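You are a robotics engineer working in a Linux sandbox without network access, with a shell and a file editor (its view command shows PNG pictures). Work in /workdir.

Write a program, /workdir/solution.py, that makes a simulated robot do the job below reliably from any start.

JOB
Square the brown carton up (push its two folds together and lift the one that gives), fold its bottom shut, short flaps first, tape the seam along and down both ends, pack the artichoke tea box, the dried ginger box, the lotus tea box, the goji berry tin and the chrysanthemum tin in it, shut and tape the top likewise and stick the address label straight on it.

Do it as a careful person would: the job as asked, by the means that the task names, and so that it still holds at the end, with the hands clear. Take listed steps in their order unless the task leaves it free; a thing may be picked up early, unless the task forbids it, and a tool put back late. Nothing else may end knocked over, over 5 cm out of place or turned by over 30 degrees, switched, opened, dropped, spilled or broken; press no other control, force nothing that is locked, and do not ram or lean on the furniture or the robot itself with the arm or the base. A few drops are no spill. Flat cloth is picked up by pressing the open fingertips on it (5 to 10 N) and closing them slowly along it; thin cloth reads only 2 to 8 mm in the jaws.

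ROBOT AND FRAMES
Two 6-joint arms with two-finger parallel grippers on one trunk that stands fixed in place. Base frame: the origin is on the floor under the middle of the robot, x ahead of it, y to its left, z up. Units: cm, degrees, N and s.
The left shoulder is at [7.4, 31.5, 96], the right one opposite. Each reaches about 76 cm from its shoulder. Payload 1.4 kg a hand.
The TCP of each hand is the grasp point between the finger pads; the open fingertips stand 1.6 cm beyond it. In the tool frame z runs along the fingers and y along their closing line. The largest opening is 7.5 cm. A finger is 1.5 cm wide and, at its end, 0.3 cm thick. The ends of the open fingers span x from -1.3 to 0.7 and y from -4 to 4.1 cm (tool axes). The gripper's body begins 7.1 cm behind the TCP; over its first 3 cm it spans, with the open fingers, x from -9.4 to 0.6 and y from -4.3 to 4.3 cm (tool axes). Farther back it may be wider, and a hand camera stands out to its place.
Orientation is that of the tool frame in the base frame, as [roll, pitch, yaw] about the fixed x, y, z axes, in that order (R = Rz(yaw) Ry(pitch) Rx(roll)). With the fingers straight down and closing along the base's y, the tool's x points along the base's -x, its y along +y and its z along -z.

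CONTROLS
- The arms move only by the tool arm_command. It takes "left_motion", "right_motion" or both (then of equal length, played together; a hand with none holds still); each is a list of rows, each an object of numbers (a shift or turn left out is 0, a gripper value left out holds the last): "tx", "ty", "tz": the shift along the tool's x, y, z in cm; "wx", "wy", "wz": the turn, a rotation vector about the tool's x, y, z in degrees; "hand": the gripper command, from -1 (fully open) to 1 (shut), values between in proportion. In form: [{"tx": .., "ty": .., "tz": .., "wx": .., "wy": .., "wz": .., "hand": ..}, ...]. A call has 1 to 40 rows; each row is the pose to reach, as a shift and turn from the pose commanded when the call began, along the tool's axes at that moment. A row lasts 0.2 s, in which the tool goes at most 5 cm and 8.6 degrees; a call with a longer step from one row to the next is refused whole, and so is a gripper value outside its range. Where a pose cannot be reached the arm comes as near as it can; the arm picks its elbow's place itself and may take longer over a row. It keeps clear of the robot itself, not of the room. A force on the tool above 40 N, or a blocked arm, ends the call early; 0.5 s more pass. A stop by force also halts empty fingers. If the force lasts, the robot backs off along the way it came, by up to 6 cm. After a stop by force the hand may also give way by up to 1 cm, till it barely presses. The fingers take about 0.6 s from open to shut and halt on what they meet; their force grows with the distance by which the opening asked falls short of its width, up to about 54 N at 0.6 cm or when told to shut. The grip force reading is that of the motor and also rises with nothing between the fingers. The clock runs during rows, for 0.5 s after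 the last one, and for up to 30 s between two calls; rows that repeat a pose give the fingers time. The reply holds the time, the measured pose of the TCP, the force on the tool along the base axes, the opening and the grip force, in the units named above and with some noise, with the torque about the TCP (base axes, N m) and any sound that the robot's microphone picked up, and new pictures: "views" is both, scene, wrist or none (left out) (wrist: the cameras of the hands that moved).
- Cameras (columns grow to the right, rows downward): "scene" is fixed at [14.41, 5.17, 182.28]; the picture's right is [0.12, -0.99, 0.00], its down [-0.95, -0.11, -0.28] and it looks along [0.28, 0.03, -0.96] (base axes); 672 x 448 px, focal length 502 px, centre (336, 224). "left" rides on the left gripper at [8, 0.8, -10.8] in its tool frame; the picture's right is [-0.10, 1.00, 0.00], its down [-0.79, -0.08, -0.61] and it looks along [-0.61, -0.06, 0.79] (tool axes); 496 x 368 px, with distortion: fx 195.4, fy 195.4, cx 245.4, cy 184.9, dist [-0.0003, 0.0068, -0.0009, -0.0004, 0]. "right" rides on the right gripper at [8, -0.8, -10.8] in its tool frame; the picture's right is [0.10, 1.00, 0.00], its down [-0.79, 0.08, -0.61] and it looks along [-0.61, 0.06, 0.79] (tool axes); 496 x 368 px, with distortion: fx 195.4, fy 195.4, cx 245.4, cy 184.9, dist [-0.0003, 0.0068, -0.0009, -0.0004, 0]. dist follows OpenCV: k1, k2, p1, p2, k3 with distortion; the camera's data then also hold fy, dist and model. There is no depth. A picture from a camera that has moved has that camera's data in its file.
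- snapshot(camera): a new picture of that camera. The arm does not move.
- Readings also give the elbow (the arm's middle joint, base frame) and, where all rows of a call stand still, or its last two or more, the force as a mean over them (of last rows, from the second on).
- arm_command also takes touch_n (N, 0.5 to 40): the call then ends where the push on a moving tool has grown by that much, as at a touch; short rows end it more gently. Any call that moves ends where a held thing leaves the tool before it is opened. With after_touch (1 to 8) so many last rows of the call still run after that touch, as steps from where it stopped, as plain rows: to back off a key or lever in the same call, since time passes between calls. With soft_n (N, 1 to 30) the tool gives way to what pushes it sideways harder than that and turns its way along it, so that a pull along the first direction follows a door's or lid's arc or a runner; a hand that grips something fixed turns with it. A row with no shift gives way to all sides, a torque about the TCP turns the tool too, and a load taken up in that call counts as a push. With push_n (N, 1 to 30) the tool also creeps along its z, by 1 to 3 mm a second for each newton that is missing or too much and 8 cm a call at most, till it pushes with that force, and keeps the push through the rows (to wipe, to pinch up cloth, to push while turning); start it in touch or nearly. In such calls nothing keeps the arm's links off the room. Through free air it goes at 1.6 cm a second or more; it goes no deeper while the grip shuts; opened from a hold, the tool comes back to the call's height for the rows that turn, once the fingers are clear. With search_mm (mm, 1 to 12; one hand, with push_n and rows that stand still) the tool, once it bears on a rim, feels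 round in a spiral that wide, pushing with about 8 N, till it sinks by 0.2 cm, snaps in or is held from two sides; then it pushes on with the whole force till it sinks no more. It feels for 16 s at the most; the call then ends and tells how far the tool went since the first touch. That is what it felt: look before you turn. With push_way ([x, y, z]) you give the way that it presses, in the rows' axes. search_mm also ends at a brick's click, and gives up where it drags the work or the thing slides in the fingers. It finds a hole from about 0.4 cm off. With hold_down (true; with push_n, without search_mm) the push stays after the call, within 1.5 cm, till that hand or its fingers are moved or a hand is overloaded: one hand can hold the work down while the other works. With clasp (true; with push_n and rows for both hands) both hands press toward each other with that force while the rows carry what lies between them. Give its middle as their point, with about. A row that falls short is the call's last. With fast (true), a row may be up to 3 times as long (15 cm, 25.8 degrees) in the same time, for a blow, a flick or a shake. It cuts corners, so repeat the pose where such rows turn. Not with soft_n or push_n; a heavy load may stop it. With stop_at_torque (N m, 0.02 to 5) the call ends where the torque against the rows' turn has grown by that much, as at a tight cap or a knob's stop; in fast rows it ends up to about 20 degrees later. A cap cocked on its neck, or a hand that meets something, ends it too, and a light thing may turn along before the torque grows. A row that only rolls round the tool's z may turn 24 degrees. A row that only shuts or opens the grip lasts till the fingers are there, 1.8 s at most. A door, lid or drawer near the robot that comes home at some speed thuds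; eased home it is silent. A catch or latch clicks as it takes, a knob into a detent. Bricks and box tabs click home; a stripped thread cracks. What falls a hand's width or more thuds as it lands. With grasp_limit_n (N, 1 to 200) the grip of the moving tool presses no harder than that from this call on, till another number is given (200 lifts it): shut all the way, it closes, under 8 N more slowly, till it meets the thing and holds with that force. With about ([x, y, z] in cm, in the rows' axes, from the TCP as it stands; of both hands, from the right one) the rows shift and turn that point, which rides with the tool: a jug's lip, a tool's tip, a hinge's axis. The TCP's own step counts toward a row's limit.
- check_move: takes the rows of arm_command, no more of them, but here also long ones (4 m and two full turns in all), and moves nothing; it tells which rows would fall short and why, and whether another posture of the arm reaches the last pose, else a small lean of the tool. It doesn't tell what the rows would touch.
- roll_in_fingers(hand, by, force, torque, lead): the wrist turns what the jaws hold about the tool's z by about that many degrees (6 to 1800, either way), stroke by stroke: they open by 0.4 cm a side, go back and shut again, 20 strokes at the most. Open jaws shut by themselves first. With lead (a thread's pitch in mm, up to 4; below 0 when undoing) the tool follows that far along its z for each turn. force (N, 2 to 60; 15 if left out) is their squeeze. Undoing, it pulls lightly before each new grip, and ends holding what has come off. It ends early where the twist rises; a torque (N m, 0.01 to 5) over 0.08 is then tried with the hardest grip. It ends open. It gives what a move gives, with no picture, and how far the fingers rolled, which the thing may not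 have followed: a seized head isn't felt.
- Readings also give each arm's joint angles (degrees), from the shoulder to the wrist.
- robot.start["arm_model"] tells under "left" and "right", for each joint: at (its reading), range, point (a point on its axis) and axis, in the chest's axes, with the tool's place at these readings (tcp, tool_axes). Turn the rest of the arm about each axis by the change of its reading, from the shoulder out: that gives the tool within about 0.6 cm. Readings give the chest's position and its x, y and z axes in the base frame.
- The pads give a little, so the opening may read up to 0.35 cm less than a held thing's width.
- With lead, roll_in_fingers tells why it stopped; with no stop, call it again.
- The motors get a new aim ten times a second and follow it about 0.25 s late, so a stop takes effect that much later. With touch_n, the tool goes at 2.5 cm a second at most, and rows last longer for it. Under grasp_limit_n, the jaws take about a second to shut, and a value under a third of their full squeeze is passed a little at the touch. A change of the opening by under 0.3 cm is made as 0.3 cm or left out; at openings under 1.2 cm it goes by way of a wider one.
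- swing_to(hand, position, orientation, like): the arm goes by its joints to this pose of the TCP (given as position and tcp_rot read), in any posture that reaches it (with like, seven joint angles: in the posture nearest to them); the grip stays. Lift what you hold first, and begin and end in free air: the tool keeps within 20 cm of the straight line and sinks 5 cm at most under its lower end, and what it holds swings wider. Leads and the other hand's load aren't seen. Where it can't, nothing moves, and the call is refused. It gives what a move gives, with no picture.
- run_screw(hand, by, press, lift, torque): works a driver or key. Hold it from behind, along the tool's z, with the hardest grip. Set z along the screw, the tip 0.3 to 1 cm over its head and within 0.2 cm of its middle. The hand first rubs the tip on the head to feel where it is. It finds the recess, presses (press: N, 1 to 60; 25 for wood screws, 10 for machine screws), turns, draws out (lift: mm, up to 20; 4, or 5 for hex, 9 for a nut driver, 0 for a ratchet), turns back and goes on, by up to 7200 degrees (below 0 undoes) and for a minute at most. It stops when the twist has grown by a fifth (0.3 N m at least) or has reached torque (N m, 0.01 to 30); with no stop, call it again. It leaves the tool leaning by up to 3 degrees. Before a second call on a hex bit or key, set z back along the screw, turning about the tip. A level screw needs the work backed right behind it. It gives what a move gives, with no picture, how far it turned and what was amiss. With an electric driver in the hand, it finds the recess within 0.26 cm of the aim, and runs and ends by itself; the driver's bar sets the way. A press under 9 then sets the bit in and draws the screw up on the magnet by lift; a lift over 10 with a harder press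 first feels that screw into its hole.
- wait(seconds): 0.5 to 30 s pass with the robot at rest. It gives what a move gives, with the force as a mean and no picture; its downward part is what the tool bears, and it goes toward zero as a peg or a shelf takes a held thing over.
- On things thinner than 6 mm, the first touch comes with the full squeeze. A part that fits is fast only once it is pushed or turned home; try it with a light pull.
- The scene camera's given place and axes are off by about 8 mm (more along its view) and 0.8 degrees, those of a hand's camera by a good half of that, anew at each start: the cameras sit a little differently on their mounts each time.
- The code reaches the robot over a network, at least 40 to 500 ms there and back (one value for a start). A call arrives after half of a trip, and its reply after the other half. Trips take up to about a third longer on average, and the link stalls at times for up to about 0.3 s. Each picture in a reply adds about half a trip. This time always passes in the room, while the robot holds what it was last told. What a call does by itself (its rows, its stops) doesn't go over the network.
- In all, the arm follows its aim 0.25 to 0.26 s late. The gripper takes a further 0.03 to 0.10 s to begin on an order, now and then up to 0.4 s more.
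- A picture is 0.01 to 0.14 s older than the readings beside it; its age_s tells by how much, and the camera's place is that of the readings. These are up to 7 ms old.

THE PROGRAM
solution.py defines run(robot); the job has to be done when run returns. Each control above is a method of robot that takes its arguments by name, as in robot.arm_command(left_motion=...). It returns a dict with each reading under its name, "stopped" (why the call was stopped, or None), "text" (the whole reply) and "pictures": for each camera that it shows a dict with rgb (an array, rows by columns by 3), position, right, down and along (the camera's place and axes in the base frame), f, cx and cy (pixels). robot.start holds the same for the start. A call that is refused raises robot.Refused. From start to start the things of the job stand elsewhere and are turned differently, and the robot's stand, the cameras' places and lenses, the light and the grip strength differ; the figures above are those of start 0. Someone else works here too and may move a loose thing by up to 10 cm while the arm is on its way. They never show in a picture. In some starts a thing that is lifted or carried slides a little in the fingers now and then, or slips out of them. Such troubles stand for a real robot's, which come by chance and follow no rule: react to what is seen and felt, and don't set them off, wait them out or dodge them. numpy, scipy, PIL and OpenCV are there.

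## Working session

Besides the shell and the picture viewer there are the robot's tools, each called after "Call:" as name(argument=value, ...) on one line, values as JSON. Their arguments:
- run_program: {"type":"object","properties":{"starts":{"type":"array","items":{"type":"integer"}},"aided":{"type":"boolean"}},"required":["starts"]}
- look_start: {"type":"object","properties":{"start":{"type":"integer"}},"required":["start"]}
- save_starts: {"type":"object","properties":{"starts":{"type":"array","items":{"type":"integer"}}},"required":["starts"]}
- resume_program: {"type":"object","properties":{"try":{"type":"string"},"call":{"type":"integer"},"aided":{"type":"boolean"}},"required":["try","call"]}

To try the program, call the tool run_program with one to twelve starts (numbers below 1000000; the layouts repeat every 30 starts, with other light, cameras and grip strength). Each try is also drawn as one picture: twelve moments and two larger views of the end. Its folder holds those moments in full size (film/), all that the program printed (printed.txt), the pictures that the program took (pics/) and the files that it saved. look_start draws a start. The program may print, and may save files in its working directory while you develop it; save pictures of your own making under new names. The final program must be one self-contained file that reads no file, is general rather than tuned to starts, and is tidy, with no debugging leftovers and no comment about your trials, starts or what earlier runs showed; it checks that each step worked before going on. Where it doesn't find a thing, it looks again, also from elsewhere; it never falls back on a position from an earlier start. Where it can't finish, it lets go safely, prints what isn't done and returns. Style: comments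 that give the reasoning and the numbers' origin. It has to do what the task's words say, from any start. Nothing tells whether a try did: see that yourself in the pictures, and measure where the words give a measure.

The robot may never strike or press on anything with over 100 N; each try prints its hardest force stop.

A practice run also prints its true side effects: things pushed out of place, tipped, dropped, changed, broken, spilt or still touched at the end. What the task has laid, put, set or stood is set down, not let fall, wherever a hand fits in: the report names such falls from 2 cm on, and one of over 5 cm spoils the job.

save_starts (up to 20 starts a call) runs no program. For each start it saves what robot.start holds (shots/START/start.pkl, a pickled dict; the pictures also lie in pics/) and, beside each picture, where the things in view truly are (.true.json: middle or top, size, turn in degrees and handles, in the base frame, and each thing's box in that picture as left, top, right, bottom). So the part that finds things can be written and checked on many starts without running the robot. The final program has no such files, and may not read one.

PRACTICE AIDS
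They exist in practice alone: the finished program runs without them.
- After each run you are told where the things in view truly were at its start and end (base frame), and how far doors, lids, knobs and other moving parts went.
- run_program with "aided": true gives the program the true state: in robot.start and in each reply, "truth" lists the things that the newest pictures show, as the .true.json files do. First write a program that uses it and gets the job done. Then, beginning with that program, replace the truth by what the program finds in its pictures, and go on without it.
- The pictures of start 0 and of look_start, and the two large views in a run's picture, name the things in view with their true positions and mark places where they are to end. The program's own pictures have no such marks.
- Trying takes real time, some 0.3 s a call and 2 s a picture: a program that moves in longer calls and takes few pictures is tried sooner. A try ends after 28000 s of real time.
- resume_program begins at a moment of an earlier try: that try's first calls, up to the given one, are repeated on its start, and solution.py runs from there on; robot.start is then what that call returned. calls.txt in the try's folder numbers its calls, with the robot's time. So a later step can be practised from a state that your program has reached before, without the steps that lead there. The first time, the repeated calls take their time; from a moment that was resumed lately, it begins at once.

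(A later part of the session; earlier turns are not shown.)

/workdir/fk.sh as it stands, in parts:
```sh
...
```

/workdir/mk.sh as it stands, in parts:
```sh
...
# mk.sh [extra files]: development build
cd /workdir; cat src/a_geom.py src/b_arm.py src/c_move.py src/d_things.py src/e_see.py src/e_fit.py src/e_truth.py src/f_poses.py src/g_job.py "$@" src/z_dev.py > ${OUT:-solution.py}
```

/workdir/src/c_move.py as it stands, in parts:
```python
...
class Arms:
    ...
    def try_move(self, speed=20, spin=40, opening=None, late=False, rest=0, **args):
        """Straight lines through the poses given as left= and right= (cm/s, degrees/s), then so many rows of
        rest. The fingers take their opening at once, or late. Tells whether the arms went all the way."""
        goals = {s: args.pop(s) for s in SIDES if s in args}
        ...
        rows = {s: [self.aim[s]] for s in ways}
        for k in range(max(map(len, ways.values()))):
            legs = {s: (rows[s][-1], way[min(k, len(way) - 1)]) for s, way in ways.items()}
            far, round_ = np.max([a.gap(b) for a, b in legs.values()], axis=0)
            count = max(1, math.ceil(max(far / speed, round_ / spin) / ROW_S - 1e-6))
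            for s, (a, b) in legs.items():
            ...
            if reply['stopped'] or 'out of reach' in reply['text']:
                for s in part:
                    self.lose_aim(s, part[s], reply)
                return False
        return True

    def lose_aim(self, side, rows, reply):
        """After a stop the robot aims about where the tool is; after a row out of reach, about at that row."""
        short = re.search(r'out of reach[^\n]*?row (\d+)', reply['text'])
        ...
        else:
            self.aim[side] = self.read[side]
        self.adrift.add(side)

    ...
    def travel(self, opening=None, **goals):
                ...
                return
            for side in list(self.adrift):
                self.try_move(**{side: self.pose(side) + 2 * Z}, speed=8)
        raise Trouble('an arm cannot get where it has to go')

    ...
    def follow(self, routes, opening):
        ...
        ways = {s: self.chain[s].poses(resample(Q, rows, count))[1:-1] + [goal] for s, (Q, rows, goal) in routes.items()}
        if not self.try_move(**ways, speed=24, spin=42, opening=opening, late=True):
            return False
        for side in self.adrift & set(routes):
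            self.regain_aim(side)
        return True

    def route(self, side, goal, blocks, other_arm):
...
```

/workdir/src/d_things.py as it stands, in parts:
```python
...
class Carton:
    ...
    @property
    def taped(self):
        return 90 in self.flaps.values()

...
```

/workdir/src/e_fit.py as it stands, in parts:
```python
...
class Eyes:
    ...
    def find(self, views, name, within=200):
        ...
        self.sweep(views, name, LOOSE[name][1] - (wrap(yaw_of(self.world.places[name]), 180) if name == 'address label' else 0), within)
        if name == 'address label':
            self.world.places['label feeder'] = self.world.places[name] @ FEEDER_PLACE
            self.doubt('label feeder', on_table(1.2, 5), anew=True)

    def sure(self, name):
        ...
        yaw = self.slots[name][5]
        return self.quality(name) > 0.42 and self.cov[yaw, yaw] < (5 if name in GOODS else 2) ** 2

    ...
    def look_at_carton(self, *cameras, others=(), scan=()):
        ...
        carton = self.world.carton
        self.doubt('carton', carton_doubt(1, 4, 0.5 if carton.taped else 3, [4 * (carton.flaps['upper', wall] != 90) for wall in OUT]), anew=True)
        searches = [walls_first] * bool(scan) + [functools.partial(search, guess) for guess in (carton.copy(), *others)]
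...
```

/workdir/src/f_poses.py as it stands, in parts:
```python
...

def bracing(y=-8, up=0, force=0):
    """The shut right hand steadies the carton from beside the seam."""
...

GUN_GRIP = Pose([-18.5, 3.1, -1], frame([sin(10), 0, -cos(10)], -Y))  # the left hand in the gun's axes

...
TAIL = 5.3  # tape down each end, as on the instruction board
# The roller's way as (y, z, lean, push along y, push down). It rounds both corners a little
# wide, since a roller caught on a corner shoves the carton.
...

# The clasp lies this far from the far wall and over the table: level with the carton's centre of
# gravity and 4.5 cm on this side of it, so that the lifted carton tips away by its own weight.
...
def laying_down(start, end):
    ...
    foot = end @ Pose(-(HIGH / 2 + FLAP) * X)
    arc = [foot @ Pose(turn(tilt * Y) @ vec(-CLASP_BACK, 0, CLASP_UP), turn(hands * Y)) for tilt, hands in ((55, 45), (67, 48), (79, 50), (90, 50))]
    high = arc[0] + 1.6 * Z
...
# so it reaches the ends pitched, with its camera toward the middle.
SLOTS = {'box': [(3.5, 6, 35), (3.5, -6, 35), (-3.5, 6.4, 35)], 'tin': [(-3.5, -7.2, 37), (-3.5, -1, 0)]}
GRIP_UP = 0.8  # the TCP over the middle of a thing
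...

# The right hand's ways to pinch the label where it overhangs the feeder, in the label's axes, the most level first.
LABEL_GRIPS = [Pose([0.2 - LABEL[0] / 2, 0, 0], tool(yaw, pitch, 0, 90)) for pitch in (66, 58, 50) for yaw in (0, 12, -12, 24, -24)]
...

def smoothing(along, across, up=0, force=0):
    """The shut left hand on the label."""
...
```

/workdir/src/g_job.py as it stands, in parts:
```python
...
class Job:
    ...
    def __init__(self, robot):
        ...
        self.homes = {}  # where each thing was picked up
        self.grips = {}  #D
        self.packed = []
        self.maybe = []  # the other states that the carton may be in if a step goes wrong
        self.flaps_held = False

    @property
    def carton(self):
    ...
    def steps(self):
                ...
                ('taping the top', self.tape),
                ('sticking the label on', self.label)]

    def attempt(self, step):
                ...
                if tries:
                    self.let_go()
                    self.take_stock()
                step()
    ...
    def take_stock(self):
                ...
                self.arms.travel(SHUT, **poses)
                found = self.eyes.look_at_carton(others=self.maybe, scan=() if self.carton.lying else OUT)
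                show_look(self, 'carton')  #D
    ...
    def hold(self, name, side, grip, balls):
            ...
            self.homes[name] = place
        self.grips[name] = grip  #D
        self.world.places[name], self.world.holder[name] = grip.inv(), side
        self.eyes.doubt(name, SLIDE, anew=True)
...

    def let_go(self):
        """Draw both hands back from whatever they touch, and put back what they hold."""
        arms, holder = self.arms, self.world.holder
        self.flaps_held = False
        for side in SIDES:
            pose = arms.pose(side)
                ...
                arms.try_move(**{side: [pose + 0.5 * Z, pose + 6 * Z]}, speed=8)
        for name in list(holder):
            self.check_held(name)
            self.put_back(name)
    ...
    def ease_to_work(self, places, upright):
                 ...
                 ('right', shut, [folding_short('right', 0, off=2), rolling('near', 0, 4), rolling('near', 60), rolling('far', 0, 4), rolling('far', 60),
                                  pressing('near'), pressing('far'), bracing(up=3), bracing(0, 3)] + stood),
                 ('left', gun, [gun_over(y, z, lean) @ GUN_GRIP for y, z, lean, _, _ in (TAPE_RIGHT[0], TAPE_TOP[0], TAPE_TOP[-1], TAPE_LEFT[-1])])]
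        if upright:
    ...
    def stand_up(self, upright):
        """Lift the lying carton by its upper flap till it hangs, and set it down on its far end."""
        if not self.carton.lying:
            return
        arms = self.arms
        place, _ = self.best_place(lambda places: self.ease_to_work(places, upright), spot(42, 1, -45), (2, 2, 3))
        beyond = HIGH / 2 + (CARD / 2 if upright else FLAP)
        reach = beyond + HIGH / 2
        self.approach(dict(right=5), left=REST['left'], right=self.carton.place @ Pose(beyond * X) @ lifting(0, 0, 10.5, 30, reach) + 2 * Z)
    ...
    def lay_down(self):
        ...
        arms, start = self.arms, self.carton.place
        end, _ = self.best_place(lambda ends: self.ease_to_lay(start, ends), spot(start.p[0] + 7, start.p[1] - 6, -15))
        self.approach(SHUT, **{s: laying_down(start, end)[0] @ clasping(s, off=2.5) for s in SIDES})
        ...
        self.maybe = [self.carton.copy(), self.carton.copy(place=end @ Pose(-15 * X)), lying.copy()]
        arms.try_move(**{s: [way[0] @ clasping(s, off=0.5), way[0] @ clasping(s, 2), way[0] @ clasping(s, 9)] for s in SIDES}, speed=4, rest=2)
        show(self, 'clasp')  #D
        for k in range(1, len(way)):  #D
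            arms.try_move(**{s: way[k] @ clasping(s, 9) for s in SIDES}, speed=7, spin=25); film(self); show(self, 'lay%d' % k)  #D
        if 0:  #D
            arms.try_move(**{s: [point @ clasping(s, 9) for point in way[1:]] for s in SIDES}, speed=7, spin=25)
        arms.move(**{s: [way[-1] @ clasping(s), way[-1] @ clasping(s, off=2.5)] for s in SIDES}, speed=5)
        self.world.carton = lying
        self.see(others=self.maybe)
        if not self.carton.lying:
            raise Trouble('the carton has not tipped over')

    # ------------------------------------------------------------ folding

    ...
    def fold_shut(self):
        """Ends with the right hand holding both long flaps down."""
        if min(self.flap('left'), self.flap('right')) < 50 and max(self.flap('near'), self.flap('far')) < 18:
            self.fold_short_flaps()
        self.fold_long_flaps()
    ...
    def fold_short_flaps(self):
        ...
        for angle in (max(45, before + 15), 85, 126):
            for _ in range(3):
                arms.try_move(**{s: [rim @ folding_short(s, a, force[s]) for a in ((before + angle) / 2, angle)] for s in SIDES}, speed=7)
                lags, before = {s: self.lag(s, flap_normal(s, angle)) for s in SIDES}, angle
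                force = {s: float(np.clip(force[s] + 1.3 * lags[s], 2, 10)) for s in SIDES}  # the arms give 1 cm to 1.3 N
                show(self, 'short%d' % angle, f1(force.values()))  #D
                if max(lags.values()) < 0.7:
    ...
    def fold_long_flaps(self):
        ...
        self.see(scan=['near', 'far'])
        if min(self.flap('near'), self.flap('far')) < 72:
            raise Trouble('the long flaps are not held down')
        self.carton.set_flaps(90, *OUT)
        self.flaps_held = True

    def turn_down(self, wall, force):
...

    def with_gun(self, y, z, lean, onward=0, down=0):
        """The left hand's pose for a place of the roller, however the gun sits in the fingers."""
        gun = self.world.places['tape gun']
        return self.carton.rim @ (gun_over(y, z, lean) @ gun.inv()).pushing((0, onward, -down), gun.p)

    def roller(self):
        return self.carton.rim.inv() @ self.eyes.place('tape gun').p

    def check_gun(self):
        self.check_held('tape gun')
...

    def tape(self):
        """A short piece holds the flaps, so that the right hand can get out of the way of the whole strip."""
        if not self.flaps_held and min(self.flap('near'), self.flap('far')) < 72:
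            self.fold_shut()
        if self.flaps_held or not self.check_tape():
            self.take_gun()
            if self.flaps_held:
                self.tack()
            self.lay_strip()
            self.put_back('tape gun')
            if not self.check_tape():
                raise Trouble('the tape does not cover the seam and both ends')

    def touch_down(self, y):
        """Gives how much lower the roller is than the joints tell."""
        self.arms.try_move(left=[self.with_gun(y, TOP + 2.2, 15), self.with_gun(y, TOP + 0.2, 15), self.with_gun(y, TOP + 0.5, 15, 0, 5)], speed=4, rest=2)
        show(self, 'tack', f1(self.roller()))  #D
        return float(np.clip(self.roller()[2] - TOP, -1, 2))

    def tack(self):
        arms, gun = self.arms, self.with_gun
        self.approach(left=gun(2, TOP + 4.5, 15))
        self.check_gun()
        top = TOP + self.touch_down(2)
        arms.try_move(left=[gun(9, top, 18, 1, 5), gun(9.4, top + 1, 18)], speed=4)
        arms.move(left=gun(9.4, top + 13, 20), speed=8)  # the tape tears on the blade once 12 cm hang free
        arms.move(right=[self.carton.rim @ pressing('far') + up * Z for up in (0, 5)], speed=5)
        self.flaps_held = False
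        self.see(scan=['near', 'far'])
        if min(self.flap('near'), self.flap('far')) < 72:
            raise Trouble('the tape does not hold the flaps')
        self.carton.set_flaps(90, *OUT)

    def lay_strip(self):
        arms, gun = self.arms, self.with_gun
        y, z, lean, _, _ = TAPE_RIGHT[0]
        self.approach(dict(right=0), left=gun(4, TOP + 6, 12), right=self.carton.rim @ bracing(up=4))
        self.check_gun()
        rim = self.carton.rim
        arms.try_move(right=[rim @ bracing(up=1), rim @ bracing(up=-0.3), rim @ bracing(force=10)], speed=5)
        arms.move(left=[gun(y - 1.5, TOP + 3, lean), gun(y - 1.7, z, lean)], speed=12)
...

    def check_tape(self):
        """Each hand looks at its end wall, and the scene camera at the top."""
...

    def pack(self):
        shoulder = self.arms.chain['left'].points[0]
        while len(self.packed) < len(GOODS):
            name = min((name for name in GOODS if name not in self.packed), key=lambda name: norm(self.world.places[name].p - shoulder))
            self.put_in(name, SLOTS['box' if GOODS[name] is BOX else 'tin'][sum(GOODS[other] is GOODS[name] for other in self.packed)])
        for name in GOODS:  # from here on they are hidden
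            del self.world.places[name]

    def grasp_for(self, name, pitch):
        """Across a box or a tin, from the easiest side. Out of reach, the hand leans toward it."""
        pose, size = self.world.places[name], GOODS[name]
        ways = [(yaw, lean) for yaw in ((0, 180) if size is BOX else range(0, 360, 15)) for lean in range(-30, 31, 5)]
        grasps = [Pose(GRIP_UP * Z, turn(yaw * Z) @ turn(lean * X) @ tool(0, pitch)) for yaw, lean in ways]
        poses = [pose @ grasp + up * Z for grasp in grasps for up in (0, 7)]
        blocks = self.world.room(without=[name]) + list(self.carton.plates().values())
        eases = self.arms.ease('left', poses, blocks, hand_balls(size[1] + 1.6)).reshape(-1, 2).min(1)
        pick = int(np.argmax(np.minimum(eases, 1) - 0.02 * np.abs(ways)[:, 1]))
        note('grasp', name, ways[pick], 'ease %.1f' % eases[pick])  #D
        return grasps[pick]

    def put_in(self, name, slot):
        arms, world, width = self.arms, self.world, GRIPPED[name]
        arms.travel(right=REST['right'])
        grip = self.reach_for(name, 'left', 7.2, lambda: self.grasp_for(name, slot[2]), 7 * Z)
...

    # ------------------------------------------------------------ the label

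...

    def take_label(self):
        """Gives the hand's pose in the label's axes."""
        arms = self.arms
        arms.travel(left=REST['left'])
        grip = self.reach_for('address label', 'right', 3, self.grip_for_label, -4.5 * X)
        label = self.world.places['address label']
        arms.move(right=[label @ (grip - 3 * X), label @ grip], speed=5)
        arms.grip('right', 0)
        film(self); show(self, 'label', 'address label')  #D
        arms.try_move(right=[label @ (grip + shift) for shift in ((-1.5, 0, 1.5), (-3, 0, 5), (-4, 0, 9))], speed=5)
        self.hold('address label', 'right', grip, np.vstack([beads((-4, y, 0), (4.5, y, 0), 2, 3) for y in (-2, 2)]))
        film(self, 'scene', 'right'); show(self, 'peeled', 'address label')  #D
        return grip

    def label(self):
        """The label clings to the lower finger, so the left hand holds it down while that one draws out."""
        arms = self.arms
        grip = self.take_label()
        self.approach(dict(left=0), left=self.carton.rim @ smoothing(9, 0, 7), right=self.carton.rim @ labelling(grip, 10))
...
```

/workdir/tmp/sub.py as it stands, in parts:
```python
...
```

```bash
cd /workdir; cp -r src old/src_ctx12a
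python3 - <<'E'
import sys; sys.path.insert(0,'tmp')
from sub import *
# ---- moves
sub('c_move.py',
('''        """Straight lines through the poses given as left= and right= (cm/s, degrees/s), then so many rows of
        rest. The fingers take their opening at once, or late. Tells whether the arms went all the way."""''',
'''        """Straight lines through the poses given as left= and right= (cm/s, for all or for each; degrees/s), then so
        many rows of rest. The fingers take their opening at once, or late. Tells whether the arms went all the way."""'''),
('''        for k in range(max(map(len, ways.values()))):
''','''        for k, pace in enumerate(np.broadcast_to(speed, max(map(len, ways.values())))):
'''),('far / speed, round_','far / pace, round_'),
('''                for s in part:
                    self.lose_aim(s, part[s], reply)
''','''                for s in SIDES if reply['stopped'] else part:
                    self.lose_aim(s, part.get(s), reply)
'''),
('''"""After a stop the robot aims about where the tool is; after a row out of reach, about at that row."""''',
'''"""After a stop the robot keeps both tools where they are; after a row out of reach, it aims about at that row."""'''),
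('''            self.aim[side] = self.read[side]
''','''            self.aim[side], = self.aims(side, [self.goal[side]])
'''),
('''        for _ in range(3):
            blocks = self.obstacles()
''','''        for _ in range(3):
            for side in sorted(self.adrift & set(goals)):
                self.regain_aim(side)
            blocks = self.obstacles()
'''),
('''            for side in list(self.adrift):
''','''            for side in sorted(self.adrift & set(goals)):
'''),
('''        if not self.try_move(**ways, speed=24, spin=42, opening=opening, late=True):
            return False
        for side in self.adrift & set(routes):
            self.regain_aim(side)
        return True
''','''        return self.try_move(**ways, speed=24, spin=42, opening=opening, late=True)
'''))
sub('d_things.py',('''    def taped(self):
''','''    def shut(self):
        """With one end folded shut it cannot shear."""
'''))
sub('e_fit.py',('carton.taped','carton.shut'),
("        if name == 'address label':\n            self.world.places['label feeder']","        if name == 'address label' and abs(self.world.places[name].p[2] - LABEL_TOP) < 1:\n            self.world.places['label feeder']"),
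("self.quality(name) > 0.42 and","self.quality(name) > (0.5 if name == 'carton' else 0.42) and"))
# ---- poses
between('f_poses.py','def bracing','GUN_GRIP =','''def bracing(up=0, force=0):
    """The shut right hand steadies the carton from the far side of the seam, spun so that its wedge points away from the gun."""
    return tips((6.3, -3.5, 0.35 + up), tool(132, 63, 0, 50), -force * Z)


''')
between('f_poses.py',"# The roller's way as",'# The clasp lies this far','''# The roller's way as (y, z, lean, push along y, push down). It rounds both corners a little wide, since a roller
# caught on a corner shoves the carton. It lays no tape with the handle leaning far back from the wall's normal.
TAPE_RIGHT = [(-END - 1.7, TOP + 3, -8, 0, 0), (-END - 1.7, 0.8 - TAIL, -8, 0, 0), (-END, 0.8 - TAIL, -8, 0, 0), (-END, 0.8 - TAIL, -8, 4, 0),
              (-END, -0.8, -8, 4, 0), (-END, TOP + 1.2, -5, 0, 0), (-LONG / 2 + 0.3, TOP + 1, 0, 0, 0), (-LONG / 2 + 0.6, TOP, 0, 0, 5)]
TAPE_TOP = [(-5, TOP, 10, 1, 5), (2, TOP, 15, 1, 5), (LONG / 2 - 0.7, TOP, 42, 1, 5)]
LEAN = 76
TAPE_LEFT = [(END + 0.9, TOP, 54, 0, 0), (END + 0.9, -1, LEAN - 8, 0, 0), (END, -1.2, LEAN - 4, -4.5, 0), (END, 0.5 - TAIL, LEAN, -4.5, 1),
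             (END + 2.5, 0.5 - TAIL, LEAN, 0, 0)]


def aloft(hand):
    """Held level, the gun bends the wrist by 8 degrees, and at the end of a call the robot may take
    that for a blocked arm. So in free air the hand dips (rim axes), which halves the gun's lever."""
    return Pose(hand.p, turn(35 * Y) @ hand.R)


CLASPS = dict(left=(1, 38, 25, 45), right=(-1, 40, 60, 120))


def clasping(side, force=0, off=0):
    """A fingertip against an end wall, seen from the point midway between the hands. The rest
    of the hand stays beyond the wall's plane, so that the carton can turn past it."""
    sign, lean, swing, spin = CLASPS[side]
    back = vec(-cos(swing), 0, sin(swing))
    R = frame(-sign * Y * sin(lean) - back * cos(lean), np.cross(back, Y)) @ turn(spin * Z)
    return tips(sign * (LONG / 2 + CARD + 0.3 + off) * Y, R, -sign * force * Y)


''')
between('f_poses.py','    arc = [foot @','FLOOR =','''    arc = [foot @ Pose(turn(tilt * Y) @ vec(-CLASP_BACK, 0, CLASP_UP) + up * Z, turn(hands * Y))
           for tilt, hands, up in ((35, 42, 2.4), (45, 44, 0.6), (55, 44, 0), (67, 44, 0), (79, 44, 0), (90, 44, 0))]
    middle = first.toward(arc[0], 0.4)
    return [first, first + 1.5 * Z, middle + (arc[0].p[2] - 1.5 - middle.p[2]) * Z] + arc


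''')
between('f_poses.py',"# The right hand's ways to pinch",'def smoothing','''# The right hand's ways to pinch the label, in the label's axes, the most level first. It overhangs the feeder's peel plate by 2.4 cm.
PINCHED = 1.5
LABEL_GRIPS = [tip_at(vec(PINCHED - LABEL[0] / 2, 0, 0.2), tool(yaw, pitch, 0, 90)) for pitch in (66, 58, 50) for yaw in (0, 12, -12, 24, -24)]
LABEL_PLACE = Pose([3.1, 0, CARD / 2], turn(90 * Z))  # beside the seam and along it (rim axes), as on the instruction board


def labelling(grip, up):
    """The hand that holds the label's near end so far over its place, while the far end lies there."""
    pitch = math.degrees(math.acos(-grip.R[2, 2]))
    free = LABEL[0] - PINCHED
    back = free - math.sqrt(free ** 2 - min(up, 4) ** 2)
    return LABEL_PLACE @ Pose([PINCHED - LABEL[0] / 2 + back, 0, 0.5 + up], turn((pitch - 64) * Y)) @ Pose((LABEL[0] / 2 - PINCHED) * X) @ grip


''')
# ---- job
sub('g_job.py',
("""        self.flaps_held = False

    @property""","""        self.flaps_held = self.taped = False

    @property"""),
("""                ('sticking the label on', self.label)]""","""                ('sticking the label on', self.stick_label),
                ('smoothing the label', self.smooth_label)]"""),
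("""    def let_go(self):
        \"\"\"Draw both hands back from whatever they touch, and put back what they hold.\"\"\"
        arms, holder = self.arms, self.world.holder
        self.flaps_held = False
""","""    def let_go(self, keep=()):
        \"\"\"Draw both hands back from whatever they touch, and put back what they hold.\"\"\"
        arms, holder = self.arms, self.world.holder
        self.flaps_held = False
        if self.carton and not self.taped:  # folded flaps spring back by two fifths, and the long ones hold the short ones down
            pinned = self.flap('near') > 36
            for wall in OUT:
                rest = 52 if wall in ('near', 'far') else 90 if pinned else 66
                self.carton.set_flaps(min(self.flap(wall), rest), wall)
"""),
("""        for name in list(holder):
            self.check_held(name)""","""        for name in sorted(set(holder) - set(keep)):
            self.check_held(name)"""),
("                    self.let_go()\n","                    self.let_go(keep=['address label'])  # it would cling to the fingers\n"),
("scan=() if self.carton.lying else OUT)","scan=() if self.carton.lying or self.taped else OUT)"),
("pressing('near'), pressing('far'), bracing(up=3), bracing(0, 3)] + stood),","pressing('near'), pressing('far'), bracing(3)] + stood),"),
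("(TAPE_RIGHT[0], TAPE_TOP[0], TAPE_TOP[-1], TAPE_LEFT[-1])","(*TAPE_RIGHT[:2], TAPE_TOP[-1], TAPE_LEFT[-1])"),
("""        if not self.carton.lying:
            return
        arms = self.arms
        place, _""","""        if not self.carton.lying:
            return
        if abs(self.carton.shear - 90) > 12:
            self.square()
        arms = self.arms
        place, _"""),
("spot(start.p[0] + 7, start.p[1] - 6, -15)","spot(start.p[0] + 6, start.p[1] - 5, -18)"),
("way[0] @ clasping(s, 9)]","way[0] @ clasping(s, 10.5)]"),("way[k] @ clasping(s, 9)","way[k] @ clasping(s, 10.5)"),("point @ clasping(s, 9)","point @ clasping(s, 10.5)"),
("""        self.world.carton = lying
        self.see(others=self.maybe)
        if not self.carton.lying:
            raise Trouble('the carton has not tipped over')
""","""        self.world.carton = lying
        arms.move(**{s: [way[-1] @ clasping(s, off=3) + up * Z for up in (0, 5)] for s in SIDES}, speed=10)
        self.see(others=self.maybe)
        if not self.carton.lying:
            raise Trouble('the carton has not tipped over')
"""),
("""        \"\"\"Ends with the right hand holding both long flaps down.\"\"\"
""","""        \"\"\"Ends with the right hand holding both long flaps down.\"\"\"
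        self.taped = False
"""),
)
between('g_job.py','    def with_gun(','    def roller(','''    def with_gun(self, y, z, lean, onward=0, down=0):
        """The left hand's pose for a place of the roller, however the gun sits in the fingers."""
        gun = self.world.places['tape gun']
        return self.carton.rim @ (gun_over(y, z, lean) @ gun.inv()).pushing((0, onward, -down), gun.p)

    def gun_aloft(self, y, z, lean):
        return self.carton.rim @ aloft(self.carton.rim.inv() @ self.with_gun(y, z, lean))

''')
between('g_job.py','    def tape(self):','    def check_tape(','''    def tape(self):
        """A short piece holds the flaps, so that the right hand can get out of the way of the whole strip."""
        if not self.flaps_held and not self.taped:
            self.fold_shut()
        if self.flaps_held or not self.check_tape():
            self.take_gun()
            if self.flaps_held:
                self.tack()
            self.lay_strip()
            self.put_back('tape gun')
            if not self.check_tape():
                raise Trouble('the tape does not cover the seam and both ends')

    def check_flaps(self):
        """The long flaps come up together, and the pictures may show it of only one."""
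        self.taped = min(self.flap('near'), self.flap('far')) > 72
        self.carton.set_flaps(90, *OUT)
        if not self.taped:
            raise Trouble('the tape does not hold the flaps')

    def too_low(self):
        """By how much the roller is lower than the joints tell; for when it bears on the top."""
        show(self, 'roller', f1(self.roller()))  #D
        return vec(0, np.clip(self.roller()[2] - TOP, -1, 2), 0, 0, 0)

    def tack(self):
        arms, gun = self.arms, self.with_gun
        self.approach(left=self.gun_aloft(2, TOP + 4, 15))
        self.check_gun()
        arms.try_move(left=[gun(2, TOP + 3, 15), gun(2, TOP + 0.2, 15), gun(2, TOP + 0.5, 15, 0, 5)], speed=(8, 4, 4), rest=2)
        top = TOP + self.too_low()[1]
        arms.try_move(left=[gun(9, top, 18, 1, 5), gun(9.4, top + 1, 18), gun(9.4, top + 13, 20), self.gun_aloft(9.4, top + 13, 20)],
                      speed=(4, 4, 8, 8))  # the tape tears on the blade once 12 cm hang free
        arms.move(right=[self.carton.rim @ pressing('far') + up * Z for up in (0, 5)], speed=5)
        self.flaps_held = False
        self.see(scan=['near', 'far'])
        self.check_flaps()

    def lay_strip(self):
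        """Each call ends with the roller on the top, which then bears the gun."""
        arms, gun = self.arms, self.with_gun
        self.approach(dict(right=0), left=self.gun_aloft(*TAPE_RIGHT[0][:3]), right=self.carton.rim @ bracing(4))
        self.check_gun()
        rim = self.carton.rim
        arms.move(right=[rim @ bracing(1), rim @ bracing(-0.3), rim @ bracing(force=10)], speed=5)
        arms.move(left=[gun(*station) for station in TAPE_RIGHT], speed=(12, 12, 3, 4, 4, 5, 5, 4))
        film(self)  #D
        shift = self.too_low()
        self.check_held('tape gun')
        arms.move(left=[gun(*(station + shift)) for station in TAPE_TOP], speed=5, spin=25)
        show(self, 'top', f1(self.roller()))  #D
        self.check_held('tape gun')
        arms.try_move(left=[gun(*(station + shift)) for station in TAPE_LEFT] + [self.gun_aloft(END + 3, 8, 30)], speed=(6, 6, 4, 4, 8, 16))
        show(self, 'taped')  #D
        arms.move(right=[rim @ bracing(), rim @ bracing(5)], speed=8)

''')
sub('g_job.py',("""        if min(self.flap('near'), self.flap('far')) < 72:
            return False
        self.carton.set_flaps(90, *OUT)
        rim = self.carton.rim
        parts""","""        self.check_flaps()
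        rim = self.carton.rim
        parts"""))
between('g_job.py','    def pack(self):','    def grasp_for','''    def pack(self):
        """The nearest first, as the hand reaches over its place for the others."""
        shoulder, places = self.arms.chain['left'].points[0], self.world.places
        self.taped = False
        while len(self.packed) < len(GOODS):
            name = min((name for name in GOODS if name not in self.packed), key=lambda name: norm(places[name].p - shoulder))
            self.put_in(name, SLOTS['box' if GOODS[name] is BOX else 'tin'][sum(GOODS[other] is GOODS[name] for other in self.packed)])
            self.packed.append(name)
            del self.world.places[name]  # from here on it is hidden

''')
sub('f_poses.py',("'tin': [(-3.5, -7.2, 37), (-3.5, -1, 0)]","'tin': [(-3.5, -1, 0), (-3.5, -7.2, 37)]"))
between('g_job.py','    def put_in(','    # ------------------------------------------------------------ the label','''    def in_carton(self, name):
        x, y, z = self.carton.rim.inv() @ self.world.places[name].p
        return abs(x) < WIDE / 2 and abs(y) < LONG / 2 and z < 0

    def put_in(self, name, slot):
        arms, world = self.arms, self.world
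        arms.travel(right=REST['right'])
        grip = self.reach_for(name, 'left', 7.2, lambda: self.grasp_for(name, slot[2]), 7 * Z)
        grasp = world.places[name] @ grip
        arms.move(left=[grasp + 3.5 * Z, grasp], speed=7, rest=1)
        width = arms.grip('left', 0, grasp_limit_n=12)
        if not 3.6 < width < 6.2:
            arms.grip('left', 7.2, grasp_limit_n=200)
            raise Trouble('the %s is not between the fingers' % name)
        show(self, 'grip', name)  #D
        self.hold(name, 'left', grip, beads(*np.outer((-1, 1), X) * (GOODS[name][0] - GRIPPED[name]) / 2, 2.9, 2))
        arms.move(left=grasp + 7 * Z, speed=10)
        self.approach(left=self.carton.rim @ packing(slot, OVER_FLAPS))
        self.check_held(name)
        rim = self.carton.rim
        arms.try_move(left=[rim @ packing(slot, up) for up in (OVER_FLAPS - 1, 11, 5)], speed=10)
        film(self); show(self, 'in', name)  #D
        arms.try_move(left=rim @ packing(slot, -0.4), speed=5, rest=1)
        show(self, 'set', name)  #D
        self.release(name, rim @ Pose([slot[0], slot[1], FLOOR + BOX[2] / 2], turn(90 * Z)))
        arms.grip('left', max(arms.width('left'), GRIPPED[name]) + 0.8, grasp_limit_n=200)
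        arms.try_move(left=[rim @ packing(slot, up) for up in (5, 11, OVER_FLAPS)], speed=12)
        self.eyes.look_at(name, 'scene', 'left', within=5); show_look(self, name); show(self, 'out', name)  #D

''')
between('g_job.py','    def take_label(',None,'''    def take_label(self):
        arms = self.arms
        arms.travel(left=REST['left'])
        grip = self.reach_for('address label', 'right', 3.5, self.grip_for_label, -4.5 * X)
        label = self.world.places['address label']
        arms.move(right=[label @ (grip - 3 * X), label @ grip], speed=5)
        arms.grip('right', 0)
        film(self); show(self, 'label', 'address label')  #D
        arms.try_move(right=[label @ (grip + shift) for shift in ((-0.5, 0, 1.5), (-2, 0, 5), (-4, 0, 9))], speed=5)
        self.hold('address label', 'right', grip, np.vstack([beads((-4, y, 0), (4.5, y, 0), 2, 3) for y in (-2, 2)]))
        film(self, 'scene', 'right'); show(self, 'peeled', 'address label')  #D

    def stick_label(self):
        """The label clings to the lower finger, so the left hand holds it down while that one draws out."""
        arms, name = self.arms, 'address label'
        if name not in self.world.holder:
            self.take_label()
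        grip = self.grips[name]
        self.approach(dict(left=0), left=self.carton.rim @ smoothing(9, 0, 7), right=self.carton.rim @ labelling(grip, 10))
        margins = self.homes[name] @ np.array([(x, y, 0) for x in (0, 2, 4) for y in (-3, 0, 3)])
        note('feeder', self.eyes.shows('white', margins, Z).round(1))  #D
        if (self.eyes.shows('white', margins, Z) > 0.5).sum() > 3:
            self.release(name, self.homes[name])
            raise Trouble('the label is still on the feeder')
        rim = self.carton.rim
        show(self, 'over', name)  #D
        for up in (4, 2):  #D
            arms.try_move(right=rim @ labelling(grip, up), speed=5); show(self, 'down', name)  #D
        arms.try_move(right=[rim @ labelling(grip, up) for up in (2, 1, 0)], speed=5)
        film(self, 'scene', 'left'); show(self, 'down', name)  #D
        arms.try_move(left=[rim @ smoothing(3, 0, 3), rim @ smoothing(3, 0), rim @ smoothing(3, 0, 0, 6)], speed=6, rest=2)
        show(self, 'held', name)  #D
        arms.try_move(right=rim @ labelling(grip, 0.5), opening=dict(right=1.2), rest=2)
        arms.try_move(right=[rim @ Pose(shift) @ labelling(grip, 0.5) for shift in ((0, -3, 0.2), (0, -6, 1.5), (0, -8, 6))], speed=4)
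        self.release(name, rim @ LABEL_PLACE)
        arms.try_move(left=[rim @ smoothing(3, 0), rim @ smoothing(3, 0, 4)], speed=8)
        film(self, 'scene', 'left', 'right'); show(self, 'free', name)  #D

    def smooth_label(self):
        """From the middle outward."""
        arms, name = self.arms, 'address label'
        self.approach(SHUT, left=self.carton.rim @ smoothing(3, 0, 5), right=REST['right'])
        rim = self.carton.rim
        for across, first, last in ((0, 3, -5), (2.4, 0, 5), (2.4, 0, -5), (-2.4, 0, 5), (-2.4, 0, -5)):
            arms.move(left=[rim @ smoothing(first, across, 1.5), rim @ smoothing(first, across), rim @ smoothing(first, across, 0, 5),
                            rim @ smoothing(last, across, 0, 5), rim @ smoothing(last, across, 1.5)], speed=6)
        show(self, 'smoothed', name)  #D
        arms.move(left=rim @ smoothing(0, 0, 8))
        self.approach(**REST)
        self.world.places[name] = self.carton.rim @ LABEL_PLACE
        found = self.eyes.look_at(name, *CAMERAS, within=5)
        show_look(self, name)  #D
        off, crooked = (self.carton.rim @ LABEL_PLACE).gap(self.world.places[name])
        note('label off %.1f crooked %.1f' % (off, crooked), found)  #D
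        if not found or off > 3 or crooked > 8:
            raise Trouble('the label does not lie straight on the carton')
''')
sub('g_job.py',("        self.grips = {}  #D\n","        self.grips = {}  # and how, in its own axes\n"),("        self.grips[name] = grip  #D\n","        self.grips[name] = grip\n"))
E
sed -i "s/'take_label':\['address label','label feeder'\],'label':/'take_label':['address label','label feeder'],'stick_label':['address label'],'smooth_label':/; s/s.k=getattr(s,'k',0)+1; return np.ones(len(p))/return np.ones(len(p))*(m!='white')/" tmp/fake.py
./mk.sh /dev/null; ./fk.sh 29,7 18,21 900
```

```text
29 t314 E 3.0 3.0 2.1 5.2 4.2 2.4 2.1 G 0.7 approachT:l.j3=-10.0 tack:l.j3=-10.0 approachT:arms=1.4 lay_strip:arms=1.7 lay_strip:l.j3=-10.0 put_backT:l.j3=-10.0 PI:l.11x11x6=0.2
  File "/workdir/tmp/fake.py", line 74, in <module>
  File "/workdir/solution.py", line 2237, in run
  File "/workdir/solution.py", line 1447, in attempt
  File "/workdir/solution.py", line 2081, in pack
  File "/workdir/solution.py", line 2107, in PI
  File "/workdir/solution.py", line 348, in grip
  File "/workdir/solution.py", line 320, in try_move
  File "/workdir/solution.py", line 262, in call
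  File "/workdir/tmp/fake.py", line 60, in arm_command
  File "/workdir/solution.py", line 132, in hand_balls
TypeError: unsupported operand type(s) for *: 'int' and 'NoneType'
18 t314 E 2.4 2.9 1.6 5.4 4.2 2.5 1.5 G 0.7 approachT:l.j3=-10.0 tack:l.j3=-10.0 approachT:arms=1.6 lay_strip:arms=1.6 lay_strip:l.j3=-10.0 put_backT:l.j3=-10.0 PI:l.11x11x6=0.2
  File "/workdir/tmp/fake.py", line 74, in <module>
  File "/workdir/solution.py", line 2237, in run
  File "/workdir/solution.py", line 1447, in attempt
  File "/workdir/solution.py", line 2081, in pack
  File "/workdir/solution.py", line 2107, in PI
  File "/workdir/solution.py", line 348, in grip
  File "/workdir/solution.py", line 320, in try_move
  File "/workdir/solution.py", line 262, in call
  File "/workdir/tmp/fake.py", line 60, in arm_command
  File "/workdir/solution.py", line 132, in hand_balls
TypeError: unsupported operand type(s) for *: 'int' and 'NoneType'
```

```bash
cd /workdir; grep -n "def aloft" -A5 src/f_poses.py; sed -i "s/'put_in':top\[2\].get('width')/'put_in':S.GRIPPED.get(top[2].get('name'))/" tmp/fake.py; cat > tmp/d1.py <<'E'
exec(open('/workdir/tmp/sol.py').read())
gunb=np.vstack([hand_balls(2.2), np.c_[GUN_GRIP.inv() @ GUN_BALLS[:, :3], GUN_BALLS[:, 3]]])
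J=[job_at('029_start%d'%s,4) for s in (0,7,18)]
for dip,dx,dz in ((0,0,0),(35,0,0),(35,-6,0),(35,-6,-3),(35,-10,-2),(30,-6,-2),(25,-4,-1),(35,-10,-5)):
  o=[]
  for st_ in ((2,TOP+4,15),(9.4,TOP+13,20),(-END-1.7,TOP+3,-8),(END+3,8,30)):
    m=[]
    for j in J:
        k=j.arms.chain['left']
        for up in (0,1):
            c=Carton(j.carton.place,False,90); c.flaps['lower','near']=90*up; c.set_flaps(90,*OUT)
            h=gun_over(*st_)@GUN_GRIP; P=c.rim@Pose(h.p+[dx,0,dz],turn(dip*Y)@h.R); Q=k.solve([P]); B=k.body(Q,gunb)
            pts,ax=k.links(Q[0]); com=P@(GUN_GRIP.inv()@GUN_BALANCE); tq=np.cross(ax,(com-pts)/100)@(GUN_WEIGHT*Z)
            m.append((k.margin(Q)[0],min(b.gap(B[:,4:])[0] for b in list(c.plates().values())+j.world.room(['tape gun'])),-np.degrees(norm((tq/STIFFNESS)@ax))))
    o.append(f1(np.min(m,0)))
  print(dip,dx,dz,*o)
E
python3 tmp/d1.py
```

```text
106:def aloft(hand):
107-    """Held level, the gun bends the wrist by 8 degrees, and at the end of a call the robot may take
108-    that for a blocked arm. So in free air the hand dips (rim axes), which halves the gun's lever."""
109-    return Pose(hand.p, turn(35 * Y) @ hand.R)
110-
111-
0 0 0 (54.9 4.0 -9.1) (34.2 13.0 -8.1) (52.1 4.2 -8.9) (40.9 7.5 -6.7)
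35 0 0 (-10.0 6.2 -6.0) (-10.0 10.4 -7.4) (-10.0 5.1 -6.3) (-10.0 6.4 -6.9)
35 -6 0 (18.2 9.9 -5.7) (-10.0 14.4 -6.2) (7.5 4.9 -5.6) (-10.0 10.7 -5.6)
35 -6 -3 (28.6 7.9 -5.7) (-10.0 13.0 -5.8) (23.4 3.5 -5.6) (-10.0 9.3 -5.1)
35 -10 -2 (27.4 9.5 -5.5) (-10.0 16.5 -5.2) (22.3 1.1 -5.4) (-10.0 12.4 -4.5)
30 -6 -2 (35.6 6.9 -6.3) (-10.0 12.5 -6.0) (30.6 4.5 -6.1) (-10.0 8.6 -5.2)
25 -4 -1 (41.7 5.1 -6.9) (-10.0 11.3 -6.5) (36.5 5.0 -6.7) (-10.0 7.1 -5.6)
35 -10 -5 (35.2 9.0 -5.5) (-10.0 15.1 -4.9) (30.7 0.1 -5.4) (-10.0 10.2 -4.2)
```

```bash
cd /workdir; python3 - <<'E'
import sys; sys.path.insert(0,'tmp')
from sub import *
sub('f_poses.py',("which halves the gun's lever.","which shortens the gun's lever by a third."),("Pose(hand.p, turn(35 * Y) @ hand.R)","Pose(hand.p - [6, 0, 3], turn(35 * Y) @ hand.R)"))
sub('g_job.py',("self.gun_aloft(9.4, top + 13, 20)]","self.gun_aloft(9.4, TOP + 4, 20)]"),("speed=(4, 4, 8, 8))","speed=(4, 4, 8, 14))"),
("+ [self.gun_aloft(END + 3, 8, 30)], speed=(6, 6, 4, 4, 8, 16))","+ [gun(END + 3, 7, 45), self.gun_aloft(END + 3, TOP + 3, 40)],\n                      speed=(6, 6, 4, 4, 8, 16, 16))"))
E
./mk.sh /dev/null; ./fk.sh 29,7 18,21 900
```

```text
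29 t697 E 3.0 3.0 2.1 5.2 4.2 2.4 2.1 3.7 3.5 G 0.7 1.3 1.0 2.2 1.5 5.8 lay_strip:l.j3=-10.0 put_backT:l.j3=-6.0 PI:l.11x11x6=0.2 approachT:arms=1.3 lay_strip:arms=2.4 stick_label:arms=-0.9
7 t700 E 0.2 0.7 1.6 2.9 4.0 2.1 1.3 3.2 3.0 G 0.7 1.8 1.0 2.2 1.5 2.6 approachT:r.24x84x5=0.2 PF:l.11x11x6=-0.1 PF:r.24x84x5=0.2 PF:r.11x8x0=-0.4 PF:r.12x12x8=-0.7 overbend:l.11x11x6=-0.1 overbend:l.5x5x4=0.1 approachT:arms=0.2 lay_strip:arms=0.1 PI:l.11x11x6=0.2 approachT:l.24x84x5=0.3 stick_label:arms=-1.6
18 t720 E 2.4 2.9 1.6 5.4 4.2 2.5 1.5 3.4 3.6 G 0.7 0.9 1.1 1.4 -0.5 4.0 lay_strip:l.j3=-10.0 put_backT:l.j3=-6.7 PI:l.11x11x6=0.2 approachT:l.j4=3.7 reach_forT:l.j4=3.7 approachT:l.j3=2.3 reach_forT:l.j3=-3.7 PI:l.j3=-3.7 lay_strip:arms=2.8 approachT:arms=1.3 stick_label:arms=-0.9
21 t685 E 0.8 0.7 1.6 3.8 4.0 2.1 1.7 4.7 3.4 G 0.6 1.8 1.0 2.2 1.2 1.4 PF:l.11x11x6=0.0 PF:r.11x8x0=0.4 approachT:arms=1.5 lay_strip:arms=1.2 PI:l.11x11x6=0.1 stick_label:arms=-2.1
```

```bash
cd /workdir; python3 - <<'E'
import sys; sys.path.insert(0,'tmp')
from sub import *
sub('g_job.py',("self.gun_aloft(END + 3, TOP + 3, 40)]","self.gun_aloft(END - 2, TOP + 4, 25)]"),
("left=self.gun_aloft(*TAPE_RIGHT[0][:3]), right","left=self.gun_aloft(-3, TOP + 4, 5), right"),
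("speed=(12, 12, 3, 4, 4, 5, 5, 4))","speed=(16, 14, 3, 4, 4, 5, 6, 5))"))
between('g_job.py','    def grasp_for(','    def in_carton','''    def grasp_for(self, name, pitch):
        """Across a box or a tin, from the easiest side. Out of reach, the hand comes a little
        askew, which the box follows as the fingers shut, and if need be it leans toward it."""
        pose, size = self.world.places[name], GOODS[name]
        yaws = np.add.outer((0, 180), (-20, -10, 0, 10, 20)).ravel() if size is BOX else range(0, 360, 15)
        ways = np.array([(yaw, lean) for yaw in yaws for lean in range(-30, 31, 5)])
        grasps = [Pose(GRIP_UP * Z, turn(yaw * Z) @ turn(lean * X) @ tool(0, pitch)) for yaw, lean in ways]
        poses = [pose @ grasp + up * Z for grasp in grasps for up in (0, 7)]
        blocks = self.world.room(without=[name]) + list(self.carton.plates().values())
        eases = self.arms.ease('left', poses, blocks, hand_balls(size[1] + 1.6)).reshape(-1, 2).min(1)
        pick = int(np.argmax(np.minimum(eases, 1.5) - 0.04 * abs(ways[:, 1]) - 0.015 * abs(wrap(ways[:, 0], 180)) * (size is BOX)))
        note('grasp', name, ways[pick], 'ease %.1f' % eases[pick])  #D
        return grasps[pick]

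''')
E
./mk.sh /dev/null; ./fk.sh 29,7 18,21 900; grep -h "^grasp" tmp/f1.txt tmp/f2.txt | head -0; for d in $(ls -td tmp/fk/[0-9]* | head -2); do grep -h "^grasp" $d/log.txt | tr '\n' ';' | sed 's/grasp //g; s/ tea box//g'; echo; done; tail -12 tmp/fake.py | cut -c1-220
```

```text
29 t693 E 3.0 3.0 2.1 5.2 4.2 2.4 2.1 3.5 3.5 G 0.7 1.7 1.0 2.2 1.5 5.8 PI:l.11x11x6=0.2 approachT:l.j3=3.7 lay_strip:arms=2.4 approachT:arms=1.3 stick_label:arms=-0.9
7 t704 E 0.2 0.7 1.6 2.9 4.0 2.1 1.3 3.2 3.0 G 0.7 1.8 1.0 2.2 1.5 2.6 approachT:r.24x84x5=0.2 PF:l.11x11x6=-0.1 PF:r.24x84x5=0.2 PF:r.11x8x0=-0.4 PF:r.12x12x8=-0.7 overbend:l.11x11x6=-0.1 overbend:l.5x5x4=0.1 lay_strip:arms=0.1 PI:l.11x11x6=0.2 reach_forT:l.j4=3.9 approachT:arms=1.2 stick_label:arms=-1.6
18 t708 E 2.4 2.9 1.6 5.4 4.2 2.5 1.5 3.4 3.5 G 0.7 2.0 1.0 1.4 1.6 4.0 PI:l.11x11x6=0.2 approachT:l.j4=3.7 approachT:arms=1.3 stick_label:arms=-0.9
21 t690 E 0.8 0.7 1.6 3.8 4.0 2.1 1.7 3.3 3.4 G 0.5 1.8 1.0 2.2 1.5 1.4 PF:l.11x11x6=0.0 PF:r.11x8x0=0.4 lay_strip:arms=1.2 PI:l.11x11x6=0.2 approachT:arms=1.6 stick_label:arms=-2.1
lotus [0 0] ease 0.7;chrysanthemum tin [60  0] ease 1.8;dried ginger box [180   0] ease 1.0;goji berry tin [15  0] ease 2.2;artichoke [180  -5] ease 1.5;label 7 ease 2.6;
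lotus [0 0] ease 0.5;chrysanthemum tin [60  0] ease 1.8;dried ginger box [0 0] ease 1.0;goji berry tin [15  0] ease 2.2;artichoke [180  -5] ease 1.5;label 13 ease 1.4;
        return s.reply('CLEAR %s:%d%s '%(top[0],top[1],'T'*travel)+bad if bad else '')
if __name__=='__main__':
    for n in eval('[%s]'%sys.argv[1]) if ':' not in sys.argv[1] else range(*map(int,sys.argv[1].split(':'))):
        f=Fake(n); S._LOG.seek(0); S._LOG.truncate(); S.DEV.update(n=0,T={})
        try: S.run(f)
        finally:
            L=open('log.txt').read().split('\n'); worst={}
            if '-v' in sys.argv: print('\n'.join(l for l in L if re.search('CLEAR|place|==|route|grasp|TROUBLE',l)))
            for a in L:
                m=re.search(r'CLEAR (\w+):\d+(T?) (.*)',a)
                for k,v in re.findall(r'([a-z]+ ?[\w]*)=(-?[\d.]+)',m[3]) if m else []: key=m[1][:11]+m[2]+':'+k.replace(' ','.'); worst[key]=min(worst.get(key,99),float(v))
            print(n,'t%.0f'%f.t,'E',*[l.split('ease ')[1] for l in L if l.startswith('place')],'G',*[l.split('ease ')[1] for l in L if l.startswith('grasp')],*['%s=%.1f'%k for k in worst.items()],flush=True)
```

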